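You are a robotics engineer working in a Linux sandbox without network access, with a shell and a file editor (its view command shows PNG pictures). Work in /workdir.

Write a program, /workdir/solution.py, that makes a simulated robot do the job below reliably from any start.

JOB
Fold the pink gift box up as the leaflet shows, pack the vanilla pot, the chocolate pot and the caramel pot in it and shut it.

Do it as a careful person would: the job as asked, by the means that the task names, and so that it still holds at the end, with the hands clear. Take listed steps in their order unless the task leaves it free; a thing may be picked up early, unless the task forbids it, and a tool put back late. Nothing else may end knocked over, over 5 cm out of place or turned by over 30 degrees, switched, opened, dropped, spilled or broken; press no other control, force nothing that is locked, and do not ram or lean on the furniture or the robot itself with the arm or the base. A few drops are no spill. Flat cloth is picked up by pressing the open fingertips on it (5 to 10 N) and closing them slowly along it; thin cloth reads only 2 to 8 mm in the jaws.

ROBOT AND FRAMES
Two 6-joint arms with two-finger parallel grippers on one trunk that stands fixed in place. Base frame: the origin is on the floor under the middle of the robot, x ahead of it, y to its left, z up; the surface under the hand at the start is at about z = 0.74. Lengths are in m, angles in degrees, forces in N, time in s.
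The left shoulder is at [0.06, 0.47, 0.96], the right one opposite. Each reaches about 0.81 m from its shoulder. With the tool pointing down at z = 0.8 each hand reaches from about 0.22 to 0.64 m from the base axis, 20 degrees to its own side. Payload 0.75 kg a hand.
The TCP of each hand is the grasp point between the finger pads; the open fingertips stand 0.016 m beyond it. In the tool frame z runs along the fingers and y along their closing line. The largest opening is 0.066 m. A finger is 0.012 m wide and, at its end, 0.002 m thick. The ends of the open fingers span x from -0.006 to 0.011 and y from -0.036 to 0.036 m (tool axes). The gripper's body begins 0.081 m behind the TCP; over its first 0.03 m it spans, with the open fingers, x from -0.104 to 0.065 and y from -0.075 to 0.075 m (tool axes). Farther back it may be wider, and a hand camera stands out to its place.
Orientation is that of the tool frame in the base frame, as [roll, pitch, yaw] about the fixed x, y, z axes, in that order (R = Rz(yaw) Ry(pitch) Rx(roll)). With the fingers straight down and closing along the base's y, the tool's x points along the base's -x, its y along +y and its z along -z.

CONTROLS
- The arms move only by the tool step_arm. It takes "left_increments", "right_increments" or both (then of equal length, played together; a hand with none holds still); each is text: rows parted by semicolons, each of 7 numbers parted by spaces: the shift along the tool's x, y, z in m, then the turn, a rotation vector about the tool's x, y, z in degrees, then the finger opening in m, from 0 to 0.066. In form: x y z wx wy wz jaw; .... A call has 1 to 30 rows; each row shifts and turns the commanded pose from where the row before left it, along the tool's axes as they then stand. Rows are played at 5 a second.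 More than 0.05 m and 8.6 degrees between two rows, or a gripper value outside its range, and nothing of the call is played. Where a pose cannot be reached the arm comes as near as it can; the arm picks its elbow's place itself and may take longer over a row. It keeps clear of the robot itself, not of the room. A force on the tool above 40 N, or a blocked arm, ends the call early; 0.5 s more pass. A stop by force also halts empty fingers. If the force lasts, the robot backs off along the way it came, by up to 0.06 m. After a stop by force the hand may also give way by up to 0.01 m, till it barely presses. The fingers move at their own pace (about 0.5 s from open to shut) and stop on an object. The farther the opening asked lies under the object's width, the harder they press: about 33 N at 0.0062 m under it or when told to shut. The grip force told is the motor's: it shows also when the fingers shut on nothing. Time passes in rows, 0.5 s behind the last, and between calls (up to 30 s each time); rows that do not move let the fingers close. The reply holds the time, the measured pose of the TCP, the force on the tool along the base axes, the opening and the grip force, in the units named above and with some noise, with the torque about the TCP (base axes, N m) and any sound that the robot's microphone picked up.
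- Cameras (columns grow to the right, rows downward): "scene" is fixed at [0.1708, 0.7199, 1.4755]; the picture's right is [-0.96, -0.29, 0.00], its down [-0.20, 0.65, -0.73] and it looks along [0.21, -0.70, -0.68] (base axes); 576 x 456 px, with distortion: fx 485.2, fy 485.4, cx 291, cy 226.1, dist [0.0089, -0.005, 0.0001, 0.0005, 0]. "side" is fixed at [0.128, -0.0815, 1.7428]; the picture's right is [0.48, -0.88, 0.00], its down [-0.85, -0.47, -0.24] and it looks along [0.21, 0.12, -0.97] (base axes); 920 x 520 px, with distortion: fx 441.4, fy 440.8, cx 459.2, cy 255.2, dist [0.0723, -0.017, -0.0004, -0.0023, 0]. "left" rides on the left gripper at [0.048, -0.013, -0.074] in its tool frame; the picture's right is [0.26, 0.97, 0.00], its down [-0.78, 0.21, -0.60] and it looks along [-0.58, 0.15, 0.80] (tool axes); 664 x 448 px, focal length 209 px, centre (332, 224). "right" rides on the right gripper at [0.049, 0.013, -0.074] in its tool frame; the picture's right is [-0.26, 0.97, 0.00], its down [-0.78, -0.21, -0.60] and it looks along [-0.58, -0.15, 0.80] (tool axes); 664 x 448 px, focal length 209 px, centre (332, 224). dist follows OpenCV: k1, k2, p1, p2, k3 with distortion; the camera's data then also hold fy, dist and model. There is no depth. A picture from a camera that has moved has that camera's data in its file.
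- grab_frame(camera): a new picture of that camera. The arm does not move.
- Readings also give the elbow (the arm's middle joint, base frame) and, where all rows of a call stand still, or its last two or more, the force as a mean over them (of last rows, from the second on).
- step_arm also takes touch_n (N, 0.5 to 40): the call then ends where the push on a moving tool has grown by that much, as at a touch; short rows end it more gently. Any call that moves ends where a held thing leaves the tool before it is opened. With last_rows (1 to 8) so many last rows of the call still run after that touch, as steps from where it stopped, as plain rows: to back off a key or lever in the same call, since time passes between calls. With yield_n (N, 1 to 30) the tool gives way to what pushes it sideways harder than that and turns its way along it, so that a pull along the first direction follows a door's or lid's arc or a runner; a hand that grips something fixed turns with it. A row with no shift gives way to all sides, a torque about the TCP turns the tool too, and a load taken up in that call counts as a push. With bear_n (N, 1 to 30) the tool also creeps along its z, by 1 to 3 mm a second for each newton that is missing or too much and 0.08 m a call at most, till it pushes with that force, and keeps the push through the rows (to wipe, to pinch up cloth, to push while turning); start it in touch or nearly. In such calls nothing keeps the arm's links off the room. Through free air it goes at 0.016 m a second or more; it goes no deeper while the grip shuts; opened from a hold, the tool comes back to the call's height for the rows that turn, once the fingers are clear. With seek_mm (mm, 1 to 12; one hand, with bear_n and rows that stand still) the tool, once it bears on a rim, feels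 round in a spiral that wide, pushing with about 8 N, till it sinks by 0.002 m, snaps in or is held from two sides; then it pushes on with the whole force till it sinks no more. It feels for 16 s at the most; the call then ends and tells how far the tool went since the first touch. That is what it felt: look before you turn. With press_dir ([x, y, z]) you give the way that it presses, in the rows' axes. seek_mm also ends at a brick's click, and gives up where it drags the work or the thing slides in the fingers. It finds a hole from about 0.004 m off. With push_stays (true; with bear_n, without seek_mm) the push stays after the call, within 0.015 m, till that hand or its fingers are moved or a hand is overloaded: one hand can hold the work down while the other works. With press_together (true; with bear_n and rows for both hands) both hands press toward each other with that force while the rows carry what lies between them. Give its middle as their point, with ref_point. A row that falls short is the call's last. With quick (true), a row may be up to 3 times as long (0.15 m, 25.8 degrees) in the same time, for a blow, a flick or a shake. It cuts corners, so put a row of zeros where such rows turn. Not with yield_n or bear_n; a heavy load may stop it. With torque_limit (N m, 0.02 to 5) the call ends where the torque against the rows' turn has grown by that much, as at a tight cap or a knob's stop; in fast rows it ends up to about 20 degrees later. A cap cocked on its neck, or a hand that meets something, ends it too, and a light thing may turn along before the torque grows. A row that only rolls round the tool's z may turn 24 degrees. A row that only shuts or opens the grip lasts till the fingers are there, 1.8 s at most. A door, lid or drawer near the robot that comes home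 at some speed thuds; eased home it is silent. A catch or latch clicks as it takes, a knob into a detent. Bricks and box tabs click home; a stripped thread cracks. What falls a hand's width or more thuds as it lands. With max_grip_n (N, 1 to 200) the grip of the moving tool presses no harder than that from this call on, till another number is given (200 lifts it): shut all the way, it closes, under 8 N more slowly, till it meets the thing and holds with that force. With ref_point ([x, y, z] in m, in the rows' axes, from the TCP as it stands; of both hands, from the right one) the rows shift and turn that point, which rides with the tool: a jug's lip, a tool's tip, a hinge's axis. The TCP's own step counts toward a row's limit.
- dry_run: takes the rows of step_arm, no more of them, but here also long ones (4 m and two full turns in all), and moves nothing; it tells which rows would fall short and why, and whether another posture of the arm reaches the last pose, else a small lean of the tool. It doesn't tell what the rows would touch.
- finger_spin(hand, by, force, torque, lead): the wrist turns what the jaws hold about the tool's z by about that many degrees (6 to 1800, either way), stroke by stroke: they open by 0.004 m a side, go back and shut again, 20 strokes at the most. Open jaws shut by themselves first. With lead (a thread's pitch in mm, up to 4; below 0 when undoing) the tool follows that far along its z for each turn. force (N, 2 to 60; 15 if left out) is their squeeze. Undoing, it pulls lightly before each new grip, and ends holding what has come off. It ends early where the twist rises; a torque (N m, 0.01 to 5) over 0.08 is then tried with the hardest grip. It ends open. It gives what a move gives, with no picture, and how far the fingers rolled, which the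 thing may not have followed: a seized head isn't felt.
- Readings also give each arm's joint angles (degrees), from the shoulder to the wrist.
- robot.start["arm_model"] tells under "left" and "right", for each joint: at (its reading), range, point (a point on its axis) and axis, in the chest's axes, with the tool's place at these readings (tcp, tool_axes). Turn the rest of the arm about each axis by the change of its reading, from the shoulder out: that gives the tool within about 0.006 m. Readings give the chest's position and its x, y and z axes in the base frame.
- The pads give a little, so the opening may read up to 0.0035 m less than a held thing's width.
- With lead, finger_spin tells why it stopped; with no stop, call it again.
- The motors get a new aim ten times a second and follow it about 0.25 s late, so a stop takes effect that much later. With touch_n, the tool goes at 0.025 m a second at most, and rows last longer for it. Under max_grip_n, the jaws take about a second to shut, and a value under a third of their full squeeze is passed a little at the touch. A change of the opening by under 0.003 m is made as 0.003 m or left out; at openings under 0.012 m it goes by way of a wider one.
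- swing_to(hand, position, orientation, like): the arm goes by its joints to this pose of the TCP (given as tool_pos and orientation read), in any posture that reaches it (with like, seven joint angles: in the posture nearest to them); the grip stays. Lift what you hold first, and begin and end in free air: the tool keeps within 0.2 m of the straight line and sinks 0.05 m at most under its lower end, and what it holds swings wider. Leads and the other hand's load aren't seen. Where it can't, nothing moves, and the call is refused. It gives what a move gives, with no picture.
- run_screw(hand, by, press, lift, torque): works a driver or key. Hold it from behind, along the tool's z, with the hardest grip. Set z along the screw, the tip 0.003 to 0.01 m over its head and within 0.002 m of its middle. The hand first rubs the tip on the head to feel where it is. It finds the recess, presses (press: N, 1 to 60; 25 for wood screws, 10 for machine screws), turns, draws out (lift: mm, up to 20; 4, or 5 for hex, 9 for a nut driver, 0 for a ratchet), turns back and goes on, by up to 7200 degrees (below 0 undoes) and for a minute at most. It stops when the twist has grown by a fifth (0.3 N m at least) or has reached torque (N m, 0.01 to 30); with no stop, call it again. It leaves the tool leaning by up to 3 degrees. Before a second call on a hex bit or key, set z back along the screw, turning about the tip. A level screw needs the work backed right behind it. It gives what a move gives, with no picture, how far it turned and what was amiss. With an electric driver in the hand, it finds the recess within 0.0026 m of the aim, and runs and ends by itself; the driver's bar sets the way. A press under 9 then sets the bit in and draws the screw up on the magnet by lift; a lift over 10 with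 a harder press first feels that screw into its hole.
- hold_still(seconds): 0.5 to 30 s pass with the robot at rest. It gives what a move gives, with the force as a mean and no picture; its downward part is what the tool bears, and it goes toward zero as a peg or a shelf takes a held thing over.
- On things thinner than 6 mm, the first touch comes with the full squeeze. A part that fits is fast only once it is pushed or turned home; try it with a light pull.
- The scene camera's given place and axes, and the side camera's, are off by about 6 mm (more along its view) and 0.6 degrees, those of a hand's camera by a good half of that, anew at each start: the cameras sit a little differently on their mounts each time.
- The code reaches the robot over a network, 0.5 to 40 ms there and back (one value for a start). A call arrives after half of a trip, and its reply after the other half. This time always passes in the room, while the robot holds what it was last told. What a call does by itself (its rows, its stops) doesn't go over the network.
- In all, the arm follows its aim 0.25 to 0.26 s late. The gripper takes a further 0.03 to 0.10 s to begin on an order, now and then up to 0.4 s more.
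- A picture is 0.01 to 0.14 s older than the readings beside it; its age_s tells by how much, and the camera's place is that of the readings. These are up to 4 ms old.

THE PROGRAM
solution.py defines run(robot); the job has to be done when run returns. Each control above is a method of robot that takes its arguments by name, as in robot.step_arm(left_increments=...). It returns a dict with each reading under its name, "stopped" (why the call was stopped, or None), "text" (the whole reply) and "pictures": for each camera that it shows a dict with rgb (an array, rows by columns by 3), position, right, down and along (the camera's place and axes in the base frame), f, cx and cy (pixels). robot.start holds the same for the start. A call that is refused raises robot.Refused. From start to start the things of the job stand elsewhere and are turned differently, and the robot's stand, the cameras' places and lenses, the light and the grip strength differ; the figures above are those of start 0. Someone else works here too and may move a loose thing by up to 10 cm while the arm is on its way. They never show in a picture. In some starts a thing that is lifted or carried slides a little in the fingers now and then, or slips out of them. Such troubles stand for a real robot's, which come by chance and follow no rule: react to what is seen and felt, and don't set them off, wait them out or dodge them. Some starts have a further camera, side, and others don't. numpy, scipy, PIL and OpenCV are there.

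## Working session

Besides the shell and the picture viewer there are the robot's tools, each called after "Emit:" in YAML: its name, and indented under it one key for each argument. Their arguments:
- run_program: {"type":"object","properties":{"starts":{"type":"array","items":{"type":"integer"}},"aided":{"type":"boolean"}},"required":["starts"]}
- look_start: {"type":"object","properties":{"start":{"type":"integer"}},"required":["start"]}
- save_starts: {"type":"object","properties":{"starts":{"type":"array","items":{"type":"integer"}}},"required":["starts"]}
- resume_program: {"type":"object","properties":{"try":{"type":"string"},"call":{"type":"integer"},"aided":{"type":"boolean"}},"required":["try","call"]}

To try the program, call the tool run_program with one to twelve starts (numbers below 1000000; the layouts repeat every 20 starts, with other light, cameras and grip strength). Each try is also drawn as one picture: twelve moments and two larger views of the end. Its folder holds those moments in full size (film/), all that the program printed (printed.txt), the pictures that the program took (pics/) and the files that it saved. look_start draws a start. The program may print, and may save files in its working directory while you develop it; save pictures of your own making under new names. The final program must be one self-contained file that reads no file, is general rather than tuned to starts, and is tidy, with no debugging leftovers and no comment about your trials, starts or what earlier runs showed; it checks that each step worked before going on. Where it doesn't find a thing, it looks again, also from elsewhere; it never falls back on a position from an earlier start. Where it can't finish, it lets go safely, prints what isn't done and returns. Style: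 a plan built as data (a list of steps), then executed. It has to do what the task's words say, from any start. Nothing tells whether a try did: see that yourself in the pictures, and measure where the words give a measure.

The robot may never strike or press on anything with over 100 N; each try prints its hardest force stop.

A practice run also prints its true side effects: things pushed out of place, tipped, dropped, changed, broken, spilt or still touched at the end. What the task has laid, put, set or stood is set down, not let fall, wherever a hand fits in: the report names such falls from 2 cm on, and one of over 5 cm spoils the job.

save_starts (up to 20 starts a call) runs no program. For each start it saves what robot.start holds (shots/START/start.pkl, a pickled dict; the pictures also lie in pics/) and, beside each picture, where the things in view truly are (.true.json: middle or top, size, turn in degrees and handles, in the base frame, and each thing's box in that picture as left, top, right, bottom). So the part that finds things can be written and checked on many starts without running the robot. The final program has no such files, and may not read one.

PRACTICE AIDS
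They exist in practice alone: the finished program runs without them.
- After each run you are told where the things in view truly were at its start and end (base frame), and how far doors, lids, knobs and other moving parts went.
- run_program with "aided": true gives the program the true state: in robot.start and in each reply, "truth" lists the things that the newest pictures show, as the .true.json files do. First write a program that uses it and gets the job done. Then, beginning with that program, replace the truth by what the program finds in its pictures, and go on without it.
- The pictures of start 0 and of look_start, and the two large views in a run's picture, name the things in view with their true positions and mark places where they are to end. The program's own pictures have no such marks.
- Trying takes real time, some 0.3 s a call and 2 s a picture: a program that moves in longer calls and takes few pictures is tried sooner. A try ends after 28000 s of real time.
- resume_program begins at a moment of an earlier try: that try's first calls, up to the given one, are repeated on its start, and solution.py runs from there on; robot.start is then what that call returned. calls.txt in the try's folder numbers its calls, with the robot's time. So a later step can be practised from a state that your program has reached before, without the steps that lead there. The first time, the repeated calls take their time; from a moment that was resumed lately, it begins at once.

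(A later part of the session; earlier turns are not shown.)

```bash
cd /workdir; cat dev/c3_arm.py; cat dev/dbg.py
```

```text
from c2_vision import *
from collections import namedtuple


# ---------------------------------------------------------------- moving

# A waypoint: the true pose of the fingertips' middle, the opening, and the force (N) to push with.
Spot = namedtuple("Spot", "pose jaw push", defaults=(None, np.zeros(3)))
JOINT_STIFFNESS = np.array([75, 240, 300, 60, 140, 15])
SAG = np.radians([0, -0.125, -0.1, -0.42, -0.2, -1.2])
FRICTION = np.radians([[0.16, 0.28, 0.25, 0.2, 0.21, 0.13], [0, 0.06, 0.04, 0, 0, 0]])


def tool_axes(yaw=0.0, lean_u=0.0, lean_v=0.0):
    """Tool axes in the box frame. At yaw 0 the jaws close along u with the camera in front;
    the leans (degrees) tip the gripper's body toward +u and +v."""
    return turn(np.radians([-lean_v, lean_u, 0.0])) @ turn((0, 0, np.radians(yaw + 90))) @ np.diag([-1.0, 1, -1])


def between(a, b, share):
    return frame(a[:3, 3] + share * (b[:3, 3] - a[:3, 3]), a[:3, :3] @ turn(share * turn_of(inv(a) @ b)))


def distance(a, b, step, swing):
    """How many steps of that length (m) and swing (degrees) lie between two poses."""
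    return max(np.linalg.norm(a[:3, 3] - b[:3, 3]) / step, np.degrees(np.linalg.norm(turn_of(inv(a) @ b))) / swing)


class Arm:
    """One arm: its readings, and commands that lead it by as much as its joints' friction holds it back."""

    def __init__(self, hand, chain, start):
        self.hand, self.chain, self.lag = hand, chain, np.zeros((2, 6))
        self.read(start)
        self.command, self.jaw, self.push, self.aim = self.pose, self.width, np.zeros(3), self.joints

    def read(self, reply):
        hand = self.hand
        axes = Rotation.from_euler("xyz", reply[hand + "_orientation"], degrees=True).as_matrix()
        self.pose = frame(reply[hand + "_tool_pos"], axes)
        self.joints = self.chain.solve(self.pose, np.radians(reply[hand + "_joint angles"])[Chain.JOINTS])[0]
        self.width, self.grip = reply[hand + "_gripper_width"], reply[hand + "_grasp_force"]
        self.force = np.array(reply[hand + "_wrist_force"])

    def dead_band(self, joints):
        """Least and greatest lead of the command at which each joint stays at rest."""
        tool, points, axes = self.chain.forward(joints)
        masses = [(0.35 * points[1] + 0.65 * points[2], 0.9, 2), ((points[2] + points[3]) / 2, 0.32, 3),
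                  ((points[3] + points[4]) / 2, 0.41, 4), ((points[4] + points[5]) / 2, 0.12, 5),
                  (apply(tool, (-0.02, 0, -0.105)), 0.95, 6)]
        load = np.array([sum(m * np.cross(c - points[j], (0, 0, -9.81)) @ axes[j] for c, m, k in masses if j < k)
                         for j in range(6)])
        sag, friction = SAG * load, FRICTION[0] + FRICTION[1] * np.abs(load)
        return np.array([sag - friction, sag + friction]) + self.lag

    def give(self, joints, push):
        """How far the joints yield when the fingertips push with that force."""
        tool, points, axes = self.chain.forward(joints)
        return np.cross(axes, (tool @ TIP)[:3, 3] - points) @ push / JOINT_STIFFNESS

    def origin(self):
        """Where the next move begins: a pushing arm goes on from its aim, a free one from where it is."""
        return self.aim if self.push.any() else self.joints

    def rows(self, path, before):
        """Text rows for a path of (joint angles, jaw, push) that begins at the given joint angles."""
        before = before + self.give(before, self.push)
        lead = self.chain.solve(self.command, before)[0] - before
        rows = []
        for self.aim, self.jaw, self.push in path:
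            give = self.give(self.aim, self.push)
            joints = self.aim + give
            low, high = self.dead_band(joints)
            lead = np.clip(np.clip(lead, low, high) + 6 * (joints - before) + 0.4 * give, low, high)
            pose = self.chain.forward(joints + lead)[0]
            pose = between(self.command, pose, 1 / max(1, distance(self.command, pose, 0.048, 8.4)))
            step = inv(self.command) @ pose
            rows.append(" ".join("%.6f" % n for n in (*step[:3, 3], *np.degrees(turn_of(step)), self.jaw)))
            self.command, before = pose, joints
        self.leading = (lead - low) / (high - low)
        return "; ".join(rows)

    def learn(self):
        """After a free move: what is left of the error is the joints' sag in this posture."""
        if np.abs(self.aim - self.joints).max() < np.radians(1.5):
            share = 0.2 + 0.5 * np.array([1 - self.leading, self.leading])
            lag = np.clip(self.lag + share * (self.aim - self.joints), -0.01, 0.01)
            low, high = self.dead_band(self.joints) - self.lag + lag
            self.lag = lag + np.outer([-0.5, 0.5], np.maximum(np.radians(0.1) - (high - low), 0))


class Rig:
    """The robot, moved in terms of where its fingertips truly are."""

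    def __init__(self, robot):
        self.robot, start = robot, robot.start
        chest = frame(start["chest position"], np.transpose(start["chest axes"]))
        self.chains = {h: Chain(start["arm_model"][h], chest) for h in HANDS}
        self.arms = {h: Arm(h, self.chains[h], start) for h in HANDS}
        self.tracker = Tracker(self.chains)
        self.fixed = [name for name in ("scene", "side") if name in start["pictures"]]
        self.reply = start

    def anchor(self, hand):
        """Rows only shift the commanded pose. A swing to where the hand is makes that pose known."""
        arm = self.arms[hand]
        goal = arm.chain.forward(arm.joints + arm.dead_band(arm.joints).mean(0))[0]
        self.take(self.robot.swing_to(hand=hand, position=goal[:3, 3].tolist(), like=self.reply[hand + "_joint angles"],
                                      orientation=Rotation.from_matrix(goal[:3, :3]).as_euler("xyz", True).tolist()))
        arm.command, arm.aim, arm.push = goal, arm.joints, np.zeros(3)

    def picture(self, camera, reply=None):
        data = (reply or self.robot.grab_frame(camera=camera))["pictures"][camera]
        return Picture(camera, data, {h: a.joints for h, a in self.arms.items()},
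                       {h: a.width for h, a in self.arms.items()})

    def tip(self, hand):
        """True pose of the point midway between the fingertips."""
        return self.tracker.tool(hand, self.arms[hand].joints) @ TIP

    def joints_for(self, hand, tip, near):
        tracker = self.tracker
        offsets = tracker.x[tracker.OFFSETS[hand]]
        joints, miss = self.chains[hand].solve(tip @ inv(TIP) @ inv(nudge(tracker.x[tracker.PLAY[hand]])), near + offsets)
        return joints - offsets, miss

    def spread_out(self, hand, way, step, swing):
        """Joint angles, opening and push, row by row, through the waypoints."""
        arm, path = self.arms[hand], []
        joints = arm.origin()
        here = Spot(self.tracker.tool(hand, joints) @ TIP, arm.jaw, arm.push)
        for spot in way:
            spot = spot._replace(jaw=here.jaw if spot.jaw is None else spot.jaw)
            count = int(max(distance(here.pose, spot.pose, step, swing), np.linalg.norm(spot.push - here.push) / 6)) + 1
            for share in np.arange(1, count + 1) / count:
                joints, miss = self.joints_for(hand, between(here.pose, spot.pose, share), joints)
                self.worst_miss = max(self.worst_miss, miss)
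                path.append((joints, spot.jaw, here.push + share * (spot.push - here.push)))
            here = spot
        return path

    def by_joints(self, hand, way):
        """Like spread_out, but each joint turns evenly: for long ways through free air."""
        arm, path = self.arms[hand], []
        joints = arm.origin()
        for spot in way:
            near = self.chains[hand].posture(spot.pose @ inv(TIP))[0]
            goal, miss = self.joints_for(hand, spot.pose, near)
            self.worst_miss = max(self.worst_miss, miss)
            poses = [arm.chain.forward(q)[0] for q in np.linspace(joints, goal, 9)]
            count = int(8 * max(distance(a, b, 30 * MM, 6.5) for a, b in zip(poses, poses[1:]))) + 1
            jaw = arm.jaw if spot.jaw is None else spot.jaw
            path += [(q, jaw, np.zeros(3)) for q in np.linspace(joints, goal, count + 1)[1:]]
            joints = goal
        return path

    def move(self, ways, step=25 * MM, swing=5.5, free=False, far=False, **options):
        """Play the hands' waypoints together. False if the robot stopped on the way."""
        self.worst_miss = 0
        paths = {hand: self.by_joints(hand, way) if far else self.spread_out(hand, way, step, swing)
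                 for hand, way in ways.items()}
        count = max(len(path) for path in paths.values())
        for path in paths.values():
            path += path[-1:] * (count - len(path))
        for first in range(0, count, 30):
            rows = {}
            for hand, path in paths.items():
                arm = self.arms[hand]
                rows[hand + "_increments"] = arm.rows(path[first:first + 30], arm.aim if first else arm.origin())
            self.take(self.robot.step_arm(**rows, **options))
            if self.reply["stopped"]:
                for arm in self.arms.values():
                    arm.command, arm.push = arm.pose, np.zeros(3)
                return False
        if free:
            for hand in ways:
                self.arms[hand].learn()
        return True

    def take(self, reply):
        self.reply = reply
        for arm in self.arms.values():
            arm.read(reply)
import pickle,sys,os,glob,time
from c3_arm import *
np.set_printoptions(suppress=True,linewidth=220,precision=1)
def tname(n): return n.replace('pink gift box ','').replace(' flap','').replace('wall top','top').replace('lid wing','wing').replace(' wall','')
def short(n): return {'front':'F','back':'B','lid':'L','tuck':'T'}.get(n) or ''.join(w[0] for w in n.split())
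def overlay(tr,p,k=1):
    im=np.clip((p.rgb[...,::-1]/255.)**.8*255,0,255).astype(np.uint8).copy()
    if not hasattr(p,'clear'): p.clear=tr.clear_view(p)
    e=cv2.Canny((p.clear*255).astype(np.uint8),50,100)>0; im[e]=(0,160,255)
    point,pixel,across,panel,on=tr.rims_in_view(p)
    for q,o in zip(pixel,on): cv2.circle(im,tuple(int(round(a*16)) for a in q),12,(255,255,0) if o else (0,255,0),-1,cv2.LINE_AA,4)
    return cv2.rotate(im,cv2.ROTATE_180) if p.camera in HANDS else im
class Spy:
    """Wraps the robot: counts calls, keeps the truth."""
    def __init__(s,robot): s.r=robot; s.start=robot.start; s.Refused=robot.Refused; s.n=0; s.th={}; s.seen=[]; s.note(robot.start)
    def note(s,r):
        if 'truth' in r: s.seen=[]
        for t in r.get('truth',[]): n=tname(t['name']); s.th[n]=t; s.seen.append(n)
    def __getattr__(s,k):
        f=getattr(s.r,k)
        def g(**kw): r=f(**kw); s.n+=1; s.note(r); return r
        return g
    def angles(s):
        b=s.th.get('pink gift box')
        if not b: return ''
        return '%d,%d,%d '%tuple(np.round(np.array(b['centre'])*1000))+'%d t%s '%(b['yaw'],b['tilt'])+' '.join(short(n)+'=%.0f'%s.th[n]['now'] for n in sorted(s.seen) if 'now' in s.th[n] and abs(s.th[n]['now'])>.5)
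class Lab(Rig):
    def __init__(s,robot,resume=None):
        s.out=open('out.txt','w',buffering=1); s.states={}; spy=Spy(robot)
        if resume:
            s.states=pickle.load(open(glob.glob(f'/workdir/runs/{resume[0]}*/states.pkl')[0],'rb'))
            st,th=pickle.loads(s.states[resume[1]]); s.__dict__.update(st); s.robot=spy; spy.n=resume[1]; [setattr(a,'lag',a.lag*np.ones((2,6))) for a in s.arms.values()]; spy.th={**th,**spy.th}; s.reply=robot.start
        else:
            Rig.__init__(s,spy); tr=s.tracker; b=spy.th['pink gift box']
            tr.reset([0,1,5],[.002,.002,.02],[*b['centre'][:2],np.radians(b['yaw'])])
            ps=[s.picture(c,spy.start) for c in HANDS]
            for p in ps: tr.seat_camera(p)
            tr.update(ps+[s.picture(c,spy.start) for c in s.fixed],45); s.resync()
    def resync(s):
        for h in HANDS: s.arms[h].lag=np.zeros((2,6)); s.anchor(h)
    def say(s,*a): print(*a,file=s.out)
    def mark(s,txt=''):
        s.states[s.robot.n]=pickle.dumps(({k:v for k,v in s.__dict__.items() if k not in('robot','out','states','reply')},s.robot.th)); pickle.dump(s.states,open('states.pkl','wb')); s.say('MARK',s.robot.n,txt)
    def P(s,p,R): return s.tracker.desk()@frame(np.array(p)*MM,R)
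    def way(s,h,way):
        return [w if isinstance(w,Spot) else Spot(s.P(w[0],w[1]),None if len(w)<3 or w[2] is None else w[2]*MM,s.F(w[3] if len(w)>3 else 0)) for w in way]
    def F(s,f): return s.tracker.desk()[:3,:3]@(np.array([0,0,-f],float) if np.isscalar(f) else np.array(f,float))
    def go(s,h,*way,quiet=False,**kw): return s.both({h:way},quiet,**kw)
    def both(s,ways,quiet=False,**kw):
        W={h:s.way(h,w) for h,w in ways.items()}; ok=s.move(W,**kw)
        for h in W:
            a=s.arms[h]
            if ok and not a.push.any():
                with open('joints.txt','a') as f: print(HANDS.index(h),*a.joints,*(a.chain.solve(a.command,a.joints)[0]-a.joints),*a.leading,*(a.aim-a.joints),file=f)
        if not ok: s.say('STOP',s.reply['stopped'][:110])
        if s.worst_miss>.001: s.say('MISS',s.worst_miss)
        snd=[l for l in s.reply['text'].split('\n') if any(w in l for w in('click','thud','sound','heard'))]
        if snd: s.say(snd)
        if not quiet:
            for h in W: s.tell(h,W[h][-1][0])
        return ok
    def settle(s,h,*way,n=3,tol=.8,**kw):
        way=s.way(h,way); s.go(h,*way,free=True,quiet=True,**kw)
        for i in range(n):
            if np.linalg.norm(s.tip(h)[:3,3]-way[-1].pose[:3,3])<tol*MM: break
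            s.go(h,way[-1],free=True,quiet=True)
        else: pass
    def tell(s,h,goal):
        D=s.tracker.desk(); t=inv(D)@s.tip(h); g=inv(D)@goal; a=s.arms[h]
        s.say(s.robot.n,h[0],'%.0f,%.0f,%.0f'%tuple(g[:3,3]/MM),'e %.1f,%.1f,%.1f'%tuple((t-g)[:3,3]/MM),'F %.0f,%.0f,%.0f'%tuple(D[:3,:3].T@a.force),'j%.1f/%.0f'%(a.width/MM,a.grip),'|',s.robot.angles())
    def look(s,*cams,loosen=(1,.3),cheat=True,widest=30):
        tr=s.tracker; ps=[s.picture(c) for c in cams]; tr.loosen(*loosen)
        if cheat:
            for n in s.robot.seen:
                if n in INDEX: tr.expect(n,s.robot.th[n]['now'],1)
            for n in INDEX:
                if n!='floor' and n not in s.robot.seen: i=5+INDEX[n]; tr.cov[i,i]+=np.radians(2)**2
            b=s.robot.th['pink gift box']
            if np.hypot(*(tr.x[:2]-b['centre'][:2]))>.004 or abs(np.degrees(tr.x[5])-b['yaw'])>1.5: tr.reset([0,1,5],[.002,.002,.02],[*b['centre'][:2],np.radians(b['yaw'])])
        for p in ps:
            if p.camera in HANDS and p.jaws[p.camera]>.06 and tr.cov[tr.MOUNT[p.camera][2],tr.MOUNT[p.camera][2]]>.0004**2: tr.seat_camera(p)
        tr.update(ps,widest)
        for p in ps: cv2.imwrite('ov_%03d_%s.png'%(s.robot.n,p.camera),overlay(tr,p))
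        s.say('look',s.robot.n,*[(p.camera+' %d/%d'%(p.found[1].sum(),len(p.found[1]))) for p in ps if hasattr(p,'found')],'box %.1f,%.1f,%.1f'%tuple(tr.x[:3]/MM),np.degrees(tr.x[5]).round(1),*['%.1f,%.1f,%.1f'%tuple((inv(tr.desk())@s.tip(h))[:3,3]/MM) for h in cams if h in HANDS],'|',s.robot.angles())
A=tool_axes
from scipy.spatial import ConvexHull
def aim(back,camera):
    z=-unit(back); x=unit(np.array(camera,float)-z*np.dot(camera,z)); return np.c_[x,np.cross(z,x),z]
def _grid(p):
    lo,hi=p.outline.min(0),p.outline.max(0); g=np.array([(a,b,CARD/2) for a in np.arange(lo[0],hi[0],.005) for b in np.arange(lo[1],hi[1],.005)])
    g=g[(g@p.outward.T<=(p.outline*p.outward).sum(1)).all(1)]
    return np.vstack([g,RIM_POINT[RIM_PANEL==INDEX[p.name]],p.outline])
GRID=[_grid(p) for p in PANELS]
def parts(jaw):
    j=(0,jaw/2,0)
    return dict(zip(['f-','f+','c-','c+','rail','d405','body','cam'],[(part+j)*(1,s,1) for part in (FINGER,CARRIAGE) for s in (-1,1)]+BODY))
def clearance(tip,jaw,angles,lim=4,skip=('f-','f+')):
    """tip pose in the desk frame; angles dict. Returns close pairs in mm."""
    P=panel_poses(np.eye(4),np.radians([angles.get(p.name,0) for p in PANELS[1:]])); T=tip@inv(TIP); out=[]
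    for n,pts in parts(jaw).items():
        E=ConvexHull(pts).equations; z=apply(T,pts)[:,2].min()/MM
        if z<lim+3 and (n not in skip or z<-1.5): out.append('%s/table %.0f'%(n,z))
        for p,g,pose in zip(PANELS,GRID,P):
            d=(apply(inv(T)@pose,g)@E[:,:3].T+E[:,3]).max(1).min()/MM-.75
            if d<(lim if n not in skip else 1): out.append('%s/%s %.0f'%(n,short(p.name) if p.name!='floor' else 'fl',d))
    return out
```

```bash
cd /workdir; cat dev/s3.py; cat solution.py; cat dev/last.sh
```

```text
from dbg import *
from sk import L,R_,cos,sin,UP,drag,jaws,tips
X=np.array([1.,0,0]); SIDE={L:-1,R_:1}
def ramp(a,b,rate): return np.linspace(a,b,int(abs(b-a)/rate)+2)[1:]
def lifted(spot,d): return (np.add(spot[0],d if not np.isscalar(d) else (0,0,d)),)+tuple(spot[1:])
def back_off(spot,d): return (spot[0]-d*spot[1][:,2],)+tuple(spot[1:3])
def pry(b,h,edge,out,yaw,roll,grip,press):
    out=np.array([*out,0.]); heel=np.array([*edge,0])+out*(2.5-66); C=lambda t:tips(b,h,edge,out,t)
    def S(W,a,lift=0,jaw=None,f=0):
        y=out*cos(a)+UP*sin(a); Q=turn(np.cross(out,UP)*np.radians(a))
        return (heel-2*out+y*(2+W/2)+lift*UP,Q@A(yaw),W if jaw is None else jaw,f)
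    b.settle(h,S(66,-1.3,50),n=1,max_grip_n=grip)
    b.look(h,loosen=(3,1.5))
    b.settle(h,S(66,-1.3,9),n=2)
    b.go(h,S(66,-1.3,1.5),S(66,-1.3,f=press),step=.004,quiet=True); C('press')
    jaws(b,h,42,n=4); C('pinch')
    W=b.arms[h].width/MM; a=-1.3; ok=W>55
    for angles in (np.r_[ramp(-1.3,1,.25),ramp(1,3,.5),ramp(3,14,1)],ramp(14,roll,1.5)):
        if not ok: break
        b.go(h,*[S(W-7*(t/42)**2,t,jaw=42,f=press) for t in angles],quiet=True); a=angles[-1]; C('roll %.0f'%a)
        ok=b.arms[h].width/MM>47
    if ok: b.go(h,*[S(W-7*(a/42)**2,a,jaw=42,f=press)]*20,quiet=True)
    W=b.arms[h].width/MM; Wo=min(66,W+7)
    b.go(h,S(W,a,0.5,jaw=W,f=press*.3),S(Wo,a,4),S(Wo,a,10),S(Wo,a*.5,45),S(66,0,80),quiet=True); C('off')
    return ok
def wall_frame(wall,t):
    m=1 if wall=='back' else -1
    return np.array([0,m*51,.75]),np.array([0,m*cos(t),sin(t)]),np.array([0,-m*sin(t),cos(t)])
def flat(b,h,edge,out,yaw,roll,grip,press):
    for k in range(4):
        if pry(b,h,edge,out,yaw,roll,grip,press): return
def front_push(t,gap=0,f=0):
    o,e,n=wall_frame('front',t); R=A(90,-20,-3); y=R[:,1]*np.sign(R[1,1])
    tip=o+55.8*e-np.interp(t,[20,50],[8,13])*wall_frame('front',max(t,90))[1]-np.interp(t,[20,90,150],[0,.75,3.3])*n+(22,-gap,0)
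    return (tip+33*y,R,66,f*n+np.array([0,np.interp(t,[30,70],[3,0]),0])*(f>0))
def fold_front(b,t0=18,top=151):
    p,R,W,_=front_push(t0,7)
    b.go(L,(p+(0,0,60),R,W),free=True,quiet=True); b.look(L,loosen=(2,1))
    b.settle(L,(p+(0,0,15),R,W),n=0); b.settle(L,(p,R,W),n=1)
    b.go(L,front_push(t0,0,.5),step=.004)
    for a,c in ((t0,45),(45,70),(70,110),(110,140),(140,top)):
        if not b.go(L,*[front_push(t,0,np.interp(t,[20,160],[1,4])) for t in ramp(a,c,3)]): return
    b.take(b.robot.hold_still(seconds=8))
    b.go(L,*[front_push(t,0,1) for t in ramp(top,100,4)],front_push(95,8),lifted(front_push(95,12),70))
def wall_axes(t,tilt,rise=0):
    e=np.array([0,cos(t),sin(t)]); n=np.cross(X,e)
    return aim(cos(rise)*(sin(tilt)*e-cos(tilt)*X)+sin(rise)*n,e),e,n
def under(t,u=-80,s=115,w=6,W=60):
    R,e,n=wall_axes(t,np.interp(t,[0,90],[0,35]),np.interp(t,[0,45,90],[36,18,12])); y=R[:,1]*np.sign(R[:,1]@n)
    return (np.array([u,51,w*cos(min(t,90))])+s*e+y*W/2,R,W)
def ear_grip(t,W=0,out=0,r=30.5,s=26,tilt=45):
    R,e,n=wall_axes(t,tilt); Q=turn(-e*np.radians(np.interp(t,[120,150],[0,26])))
    Q=Q if (Q@-X)@n<=0 else Q.T
    return (np.array([-103.5,51,.75])+s*e-r*Q@X-out*Q@R[:,2],Q@R,W)
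def press_on(b,h,at,R,f=14):
    b.go(h,([*at,130],R,0),far=True,free=True,quiet=True)
    b.go(h,([*at,15],R,0),free=True,quiet=True)
    b.go(h,([*at,1.5],R,0),([*at,1,],R,0,f),step=.006)
def raise_back(b):
    b.go(L,lifted(under(0,-170),(0,0,90)),far=True,free=True,quiet=True)
    b.settle(L,lifted(under(0,-165),30),n=1); b.look(L,loosen=(2,1))
    Rh=A(180,22,-18); press_on(b,R_,(75,0),Rh)
    b.settle(L,under(0,-160))
    b.go(L,under(0,-80),step=.008)
    for t0 in (0,30,60):
        b.go(L,*[under(t) for t in range(t0+5,t0+31,5)])
    b.take(b.robot.hold_still(seconds=8))
    b.go(L,*[under(t) for t in range(85,45,-5)],under(50,-190),lifted(under(50,-210),40))
    b.go(R_,([75,0,1.5],Rh,0),([75,-5,30],Rh,0),([100,-30,130],Rh,0),([280,-30,170],Rh,0))
def overfold_back(b,t0=55,top=151,hold=8):
    b.go(L,ear_grip(t0,50,70),far=True,free=True,quiet=True); b.look(L,loosen=(2,1))
    b.settle(L,ear_grip(t0,50,30),n=1)
    b.settle(L,ear_grip(t0,50),n=1)
    b.go(L,*[ear_grip(t0,W) for W in (35,20,10,0,0,0)],max_grip_n=200)
    for a,c in ((t0,90),(90,120),(120,135),(135,145),(145,top)):
        b.go(L,*[ear_grip(t) for t in ramp(a,c,3)])
    b.mark()
    b.take(b.robot.hold_still(seconds=hold)); b.look(L)
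    b.go(L,*[ear_grip(t) for t in ramp(top,90,3)])
    b.go(L,ear_grip(90,10),ear_grip(90,30),ear_grip(90,30,60))
I=np.interp
def ear_push(h,wall,t,phi,gap=0):
    k=SIDE[h]; o,e,n=wall_frame(wall,t)
    d=k*X*cos(phi)+n*sin(phi); out=k*X*sin(phi)-n*cos(phi)
    p=o+k*103.5*X+I(phi,[0,150],[29,25])*e+I(phi,[0,50],[41,38])*d+(4.5+gap)*out
    if wall=='front': R=A(95,k*22,I(phi,[0,130],[0,4]))
    elif h==L: R=A(105,-I(phi,[0,60],[40,36]),I(phi,[0,130],[-10,-20]))
    else: R=A(70,I(phi,[0,90],[36,22]),I(phi,[0,130],[0,-20]))
    return (p,R,0)
def fold_ear(b,h,wall,top=150):
    t=b.robot.th[wall]['now']; p0=b.robot.th[f'{h} {wall} ear']['now']; S=lambda phi,gap=0:ear_push(h,wall,t,phi,gap); k=SIDE[h]
    b.go(h,back_off(S(p0,10),70)[:2]+(66,),far=True,free=True,quiet=True)
    b.look(h,loosen=(2,1))
    b.settle(h,back_off(S(p0,10),40),n=0); b.settle(h,S(p0,10),n=1)
    for a,c in ((p0,60),(60,100),(100,top)):
        if not b.go(h,*[S(x) for x in ramp(a,c,8)],free=True): return
    b.take(b.robot.hold_still(seconds=8))
    b.go(h,*[S(a) for a in ramp(top,90,8)],S(90,8),back_off(S(90,8),70),free=True)
def e2(a): return np.array([cos(a),sin(a)])
def inner_point(to,ab,r): return np.array([105.8,.75])+55.9*e2(to)+5*e2(to+5)+r*e2(ab)
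def end_spot(h,o,w,W,lean,jaw=None):
    k=SIDE[h]; lv=I(lean,[0,30],[-11,0]) if h==L else I(lean,[0,20,44],[-20,-10,0])*I(o,[110,170],[1,.3])
    p=np.array([k*(o+W/2*cos(lean)),-12,w-W/2*sin(lean)])
    return (p,turn((0,k*np.radians(lean),0))@A(0,0,lv),W if jaw is None else jaw)
def outer_tip(h,p,W,lean,jaw=None): return end_spot(h,*(np.array(p)-W*e2(-lean)),W,lean,jaw)
def lift_end(b,h,top=80,shift=None):
    p,R,W=outer_tip(h,(230,7),30,27)
    b.go(h,(p+(0,0,110),R,W),far=True,free=True,quiet=True); b.look(h,loosen=(2,1))
    b.settle(h,(p+(0,0,15),R,W),n=0); b.settle(h,(p,R,W),n=1)
    b.go(h,*[outer_tip(h,inner_point(np.interp(a,[25,63],[0,4]),a,54.3)-17*e2(63),30,27) for a in ramp(22,63,4)])
    g=inner_point(4,63,39)
    b.go(h,*[outer_tip(h,g,W,27) for W in (20,10,1)],end_spot(h,*g,0,27),end_spot(h,*g,0,27),max_grip_n=200)
    S=lambda to:end_spot(h,*inner_point(to,np.interp(to,[4,40,80],[63,75,90]),39),0,90-np.interp(to,[4,40,80],[63,75,90]))
    b.go(h,*[S(t) for t in ramp(4,45,4)]); b.go(h,*[S(t) for t in ramp(45,top,4)])
    if shift: shift_box(b,shift,f=2); b.look(*HANDS)
    b.take(b.robot.hold_still(seconds=8))
    p,R,W=S(48); b.go(h,*[S(t) for t in ramp(top,48,6)],(p,R,40),(p-40*R[:,2],R,40))
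END_PATH=[(170,74,0,25),(150,84,0,27),(130,90,0,30),(112,91,20,36),(96,87,45,44),(83,77,54,44),(74,66,46,34),(69,55,41,20),(69,44,39,8),(73,35,35,0),(79,28,29,0),(85,23,23,0),(92,20,16,0)]
def close_end(b,h):
    p,R,W=end_spot(h,195,72,0,25)
    b.go(h,(p+(0,0,60),R,0),(p,R,0),free=True)
    for i,P in enumerate(END_PATH):
        if not b.go(h,end_spot(h,*P),step=.006,swing=4,free=i<7,quiet=i<5): return
        if i==7: b.mark()
    b.mark(); b.look(h)
    b.go(h,end_spot(h,100,18,6,0,0),end_spot(h,100,18,6,0,0),end_spot(h,100,18,6,0,0))
    b.go(h,end_spot(h,100,18,6,0,24),end_spot(h,100,110,6,0,24))
def lid_grip(t,al,W=0,out=0,u=-84,s=20,tilt=40):
    R,e,n=wall_axes(al,tilt); o,ew,_=wall_frame('back',t)
    return (o+55.8*ew+u*X+s*e-out*R[:,2],R,W)
HOLD={R_:((75,-8),A(180,22,-10)),L:((-55,0),A(90,-8,-3))}
def hold(b,h,f=14): press_on(b,h,*HOLD[h],f)
def unhold(b,h):
    at,R=HOLD[h]; k=SIDE[h]
    b.go(h,([*at,1.5],R,0),back_off(([*at,1.5],R,0),70),([k*200,-40,150],R,0),([k*290,-40,170],R,0),quiet=True)
def overfold_lid(b,t0=52,top=151,lean=-65):
    b.go(L,lid_grip(t0,t0,50,110),far=True,free=True,quiet=True); b.look(L,loosen=(2,1))
    b.settle(L,lid_grip(t0,t0,50,80),n=1); hold(b,R_,18)
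    b.settle(L,lid_grip(t0,t0,50),n=1)
    b.go(L,*[lid_grip(t0,t0,W) for W in (35,20,10,0,0,0)],max_grip_n=200)
    al=lambda t:np.interp(t,[t0,120,top],[t0,120+lean+5,top+lean])
    for a,c in ((t0,75),(75,90),(90,105),(105,120)):
        b.go(L,*[lid_grip(t,al(t)) for t in ramp(a,c,3)])
    b.mark(); unhold(b,R_)
    for a,c in ((120,121),(121,135),(135,145),(145,top)):
        b.go(L,*[lid_grip(t,al(t)) for t in ramp(a,c,3)])
    b.take(b.robot.hold_still(seconds=8)); b.look(L)
    end=90+lean*.6
    for a,c in ((top,120),(120,90)):
        b.go(L,*[lid_grip(t,np.interp(t,[90,top],[end,top+lean])) for t in ramp(a,c,3)])
    b.go(L,lid_grip(90,end,10),lid_grip(90,end,30),lid_grip(90,end,30,100))
def ear_pinch(wall,t,W=0,up=0,f=0):
    o,e,n=wall_frame(wall,t); m=1 if wall=='back' else -1
    return (o-103.5*X+30*e+32*n+up*UP,A(180,0,(-14 if m>0 else 2)+m*(92-t)*.9),W,f)
def stand_wall(b,wall,stay=False,top=94):
    t=b.robot.th[wall]['now']; S=lambda *a,**k:ear_pinch(wall,*a,**k)
    b.go(L,S(t,66,75),far=True,free=True,quiet=True); b.look(L,loosen=(2,1))
    b.settle(L,S(t,30,40),S(t,30),n=1)
    b.go(L,*[S(t,W) for W in (15,5,0,0)],max_grip_n=200)
    b.go(L,*[S(a,0,0,I(a,[t,top],[0,3])) for a in ramp(t,top,3)],S(top,0,0,10 if stay else 3))
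    if not stay: b.go(L,S(90),S(90,10),S(90,24),S(90,24,60))
def ridge(to,tt): return np.array([105.8,.75])+55.9*e2(to)+5*e2(to+tt)
def ridge_spot(h,to,tt,gap=0,f=0,fa=90,lean=15,v=0):
    k=SIDE[h]; R=A(90,k*lean,-3); p=ridge(to,tt)+(1+gap)*e2(90-lean)
    return (np.array([k*p[0],v,p[1]]),R,0,-f*np.array([k*cos(fa),0,sin(fa)]))
def lock_spot(side,to,tt,lean,roll,reach,gap=0,f=0,fa=90,inset=2,W=60,v=36):
    """back fingertip on the ridge; reach: how far the front fingertip stands outward of the back one"""
    k=SIDE[side]; R=turn((0,k*np.radians(lean),0))@A(k*90,0,-roll)
    for _ in range(4):
        y=R[:,1]*np.sign(R[1,1]); R=turn((0,0,(k*reach+W*y[0])/(W*y[1])))@R
    y=R[:,1]*np.sign(R[1,1]); p=ridge(to,tt)+e2(90-lean)+gap*e2(to)-inset*e2(-lean)
    return (np.array([k*p[0],v,p[1]])-y*(W/2+1),R,W,-f*np.array([k*cos(fa),0,sin(fa)]))
def lock_end(b,side,h=L):
    to,tt=b.robot.th[side+' outer']['now'],b.robot.th[side+' top']['now']; S=lambda *a,**k:lock_spot(side,*a,**k)
    b.go(h,lifted(S(to,tt,12,-5,3,25),50)[:2]+(66,),far=True,free=True); b.look(h,loosen=(2,1))
    b.settle(h,S(to,tt,12,-5,3,12),n=2)
    b.go(h,S(to,tt,12,-5,3),S(to,tt,12,-5,3,0,3,to),step=.004)
    b.go(h,*[S(t,tt,12,-5,3,0,4,min(t,72)) for t in ramp(to,90,3)])
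    b.look(h); b.mark()
    for t,f,lean in ((45,8,8),(65,12,0),(80,16,-6),(90,18,-12)):
        b.go(h,S(90,t,lean,-5,I(t,[45,90],[-3,-14]),0,f,max(t,72)),step=.002,swing=3)
    for roll,reach in ((10,-14),(25,-12),(25,-6),(25,-3),(25,0),(25,3)):
        b.go(h,S(90,90,-12,roll,reach,0,18),step=.002,swing=3)
    b.look(h); b.mark()
    b.go(h,S(90,90,-12,25,-6,0),S(90,90,-12,25,-10,8),S(90,90,-12,20,-10,70)); b.look(h)
def shift_box(b,d,hands=HANDS,f=4):
    tr=b.tracker; M=frame(tr.desk()[:3,:3]@np.array([*d,0.])*MM)
    b.both({h:[Spot(M@b.tracker.tool(h,b.arms[h].joints)@TIP,None,-UP*f)] for h in hands},step=.006)
    tr.x[:2]+=M[:2,3]; tr.loosen(3,1)
def crease_spot(h,to,tt,slope,lean,gap=0,f=0,fa=90,r=7):
    """closed finger whose inner edge lies r past the ridge, along the direction slope"""
    k=SIDE[h]; R=turn((0,k*np.radians(lean),0))@A(90,0,-12)
    p=ridge(to,tt)+r*e2(slope)+(1+gap)*e2(slope-90)+5*e2(-lean)
    return (np.array([k*p[0],-5,p[1]]),R,0,-f*np.array([k*cos(fa),0,sin(fa)]))
def crease_top(b,h):
    to=43; S=lambda *a,**k:crease_spot(h,*a,**k)
    p,R,W,_=S(to,0,to+25,35,25)
    b.go(h,(p+(0,0,70),R,66),far=True,free=True); b.look(h,loosen=(2,1))
    b.settle(h,S(to,0,to+25,35,25),S(to,0,to+25,35,10),n=1)
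    b.go(h,*[S(t,0,t+25,I(t,[to,90],[35,25])) for t in ramp(to,90,5)],free=True)
    b.mark()
    for tt,slope,lean,f,fa in ((8,135,25,2,30),(18,155,20,4,45),(35,170,10,7,60),(60,177,3,11,70),(85,182,-3,16,85),(100,185,-6,20,90),(110,185,-6,24,90)):
        if not b.go(h,S(90,tt,slope,lean,0,f,fa),step=.002,swing=3): break
    b.take(b.robot.hold_still(seconds=8)); b.look(h); b.say(b.robot.angles())
    p,R,W,_=S(90,80,180,-6); b.go(h,(p,R,0),(p+(0,0,8),R,0),(p+(10,0,60),R,0))
def roll_in(b,h):
    to=52
    O=lambda to,g=0:outer_tip(h,np.array([105.8,.75])+44*e2(to)+(1+g)*e2(to-90),54,44)
    b.go(h,lifted(O(to,10),60),far=True,free=True); b.look(h,loosen=(2,1))
    b.go(h,O(to,10),free=True)
    b.go(h,*[O(t) for t in ramp(to,92,8)],step=.006,free=True)
    for i,P in enumerate([(74,66,44,34),(69,55,40,20)]+END_PATH[8:]+[(97,19,10,0),(100,18,6,0,0),(100,18,6,0,0)]):
        if not b.go(h,end_spot(h,*P),step=.006,swing=4,free=i<1): b.anchor(h)
    b.mark()
def top_spot(h,to,tt,lean,gap=0,f=0,fa=90,inset=2):
    k=SIDE[h]; R=turn((0,k*np.radians(lean),0))@A(90,0,-12)
    p=ridge(to,tt)+e2(90-lean)+gap*e2(to)-inset*e2(-lean)
    return (np.array([k*p[0],-5,p[1]]),R,0,-f*np.array([k*cos(fa),0,sin(fa)]))
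def press_top(b,h,to=52,tt=29):
    S=lambda *a,**k:top_spot(h,*a,**k)
    b.go(h,S(to,tt,30,70)[:2]+(66,),far=True,free=True); b.look(h,loosen=(2,1))
    b.settle(h,S(to,tt,30,30),S(to,tt,30,8),n=2)
    b.go(h,S(to,tt,30),S(to,tt,30,0,2,to),step=.004)
    b.go(h,*[S(t,tt,I(t,[to,90],[30,15]),0,2,min(t,70)) for t in ramp(to,90,3)])
    b.look(h); b.mark()
    for t,lean,f,fa in ((45,10,6,65),(60,3,10,72),(85,-3,14,85),(100,-6,18,90),(110,-8,22,90)):
        if not b.go(h,S(90,t,lean,0,f,fa),step=.002,swing=3): break
    b.take(b.robot.hold_still(seconds=8)); b.look(h); b.say(b.robot.angles())
    b.go(h,S(90,80,-6),*[S(t,60,I(t,[55,90],[25,0])) for t in (80,70,60,55)],S(55,60,25,40))
def stagger(h,lean,reach,rise=25,W=60):
    """axes with the back fingertip higher than the front one, and further in by reach"""
    k=SIDE[h]; y=np.array([-k*reach,np.sqrt(W*W-reach**2-rise**2),rise])/W
    z=np.array([-k*sin(lean),0,-cos(lean)]); z[1]=-(z@y)/y[1]
    return aim(-z,np.cross(y,z)*np.sign(np.cross(y,z)[0])*k),y
def prop_spot(h,to,gap=0,f=0,W=60,r=46):
    k=SIDE[h]; lean=I(to,[50,90],[40,26]); R,y=stagger(h,lean,I(to,[50,90],[-10,8.5]))
    p=np.array([105.8,.75])+r*e2(to)+(.75+gap+I(to,[50,80],[3,0]))*e2(to-90)+5*e2(-lean)
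    return (np.array([k*p[0],-27,p[1]])+y*(W/2+1),R,W,(-k*f,0,0))
def press_top(b,h,to=52,W=60):
    k=SIDE[h]; S=lambda *a,**kw:prop_spot(h,*a,**kw)
    b.go(h,lifted(S(to,20),60)[:2]+(66,),far=True,free=True); b.look(h,loosen=(2,1))
    b.settle(h,S(to,14),n=1)
    b.go(h,*[S(t) for t in ramp(to,88,4)],free=True)
    b.go(h,S(90,0,1.5)); b.look(h); b.mark()
    R,y=stagger(h,26,8.5); back=(inv(b.tracker.desk())@b.tip(h))[:3,3]/MM+y*(W/2+1); b.say('back',back)
    def P(d,w,lean,reach,f,fa):
        R,y=stagger(h,lean,reach); return (np.array([back[0]-k*d,back[1],w])-y*(W/2+1),R,W,-f*np.array([k*cos(fa),0,sin(fa)]))
    for a in ((0,62,26,8.5,1,0),(0,61.5,24,10,4,70),(1,61,15,17,7,68),(2.3,60,5,23,11,72),(3,58.5,-2,27,15,85),(3,57,-6,29,19,90),(3,56,-8,30,23,90)):
        if not b.go(h,P(*a),step=.002,swing=3): break
    b.take(b.robot.hold_still(seconds=8)); b.look(h); b.say(b.robot.angles())
    b.go(h,P(3,59,-6,29,0,0),P(3,72,10,15,0,0),S(90),*[S(t) for t in ramp(90,56,8)],S(52,14),lifted(S(52,20),50))
def edge_spot(h,p,lean,f=0,fa=90):
    """closed finger with the inner edge of its tip at p=(o,w)"""
    k=SIDE[h]; R=turn((0,k*np.radians(lean),0))@A(90,0,-14 if h==R_ else 3); p=np.array(p)+5*e2(-lean)
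    return (np.array([k*p[0],-5,p[1]]),R,0,-f*np.array([k*cos(fa),0,sin(fa)]))
def press_top(b,h,to=52):
    k=SIDE[h]; S=lambda *a,**kw:edge_spot(h,*a,**kw)
    O=lambda t,g=0,r=47:S(np.array([105.8,.75])+r*e2(t)+(1+g+I(t,[50,75],[3,0]))*e2(t-90),I(t,[50,90],[36,30]))
    b.go(h,lifted(O(to,20),60)[:2]+(66,),far=True,free=True); b.look(h,loosen=(2,1))
    b.settle(h,O(to,14),n=1)
    b.go(h,*[O(t) for t in ramp(to,89,4)],free=True)
    b.look(h); b.mark()
    b.go(h,S((107,57),30),S((105,62),30),step=.003,free=True)
    b.go(h,S((101,64),30),S((98,64.5),30,1),step=.002)
    for p,lean,f,fa in (((97.5,64),26,4,70),((96.5,62.5),16,7,68),((95.5,60.5),7,11,72),((94.5,58),0,15,85),((94.5,56.5),-3,19,90),((94.5,55),-5,23,90)):
        if not b.go(h,S(p,lean,f,fa),step=.002,swing=3): break
    b.take(b.robot.hold_still(seconds=8)); b.look(h); b.say(b.robot.angles())
    b.go(h,S((94.5,58),-3),S((100,62),15),S((107,58),30),*[O(t) for t in ramp(88,56,8)],O(52,14),lifted(O(52,20),50))
import sys; sys.path.insert(0,'/workdir/dev')
from s3 import *
def run(robot):
    b=Lab(robot,('063',240)); h=R_
    press_top(b,h); b.mark()
    roll_in(b,h)
    b.go(h,end_spot(h,100,16,6,0,0)+(10,))
    b.go(h,end_spot(h,96,23,16,0),end_spot(h,88,30,36,0),end_spot(h,88,50,56,10),end_spot(h,95,110,56,10)); b.look(h)
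#!/bin/bash
# usage: last.sh [width] [names to drop]
cd /workdir; d=$(ls -d runs/* | tail -1); grep -v -E "^look" $d/out.txt | sed -E "s/ (${2:-zz})=[0-9-]+//g" | cut -c1-${1:-150}; head -20 $d/printed.txt
```

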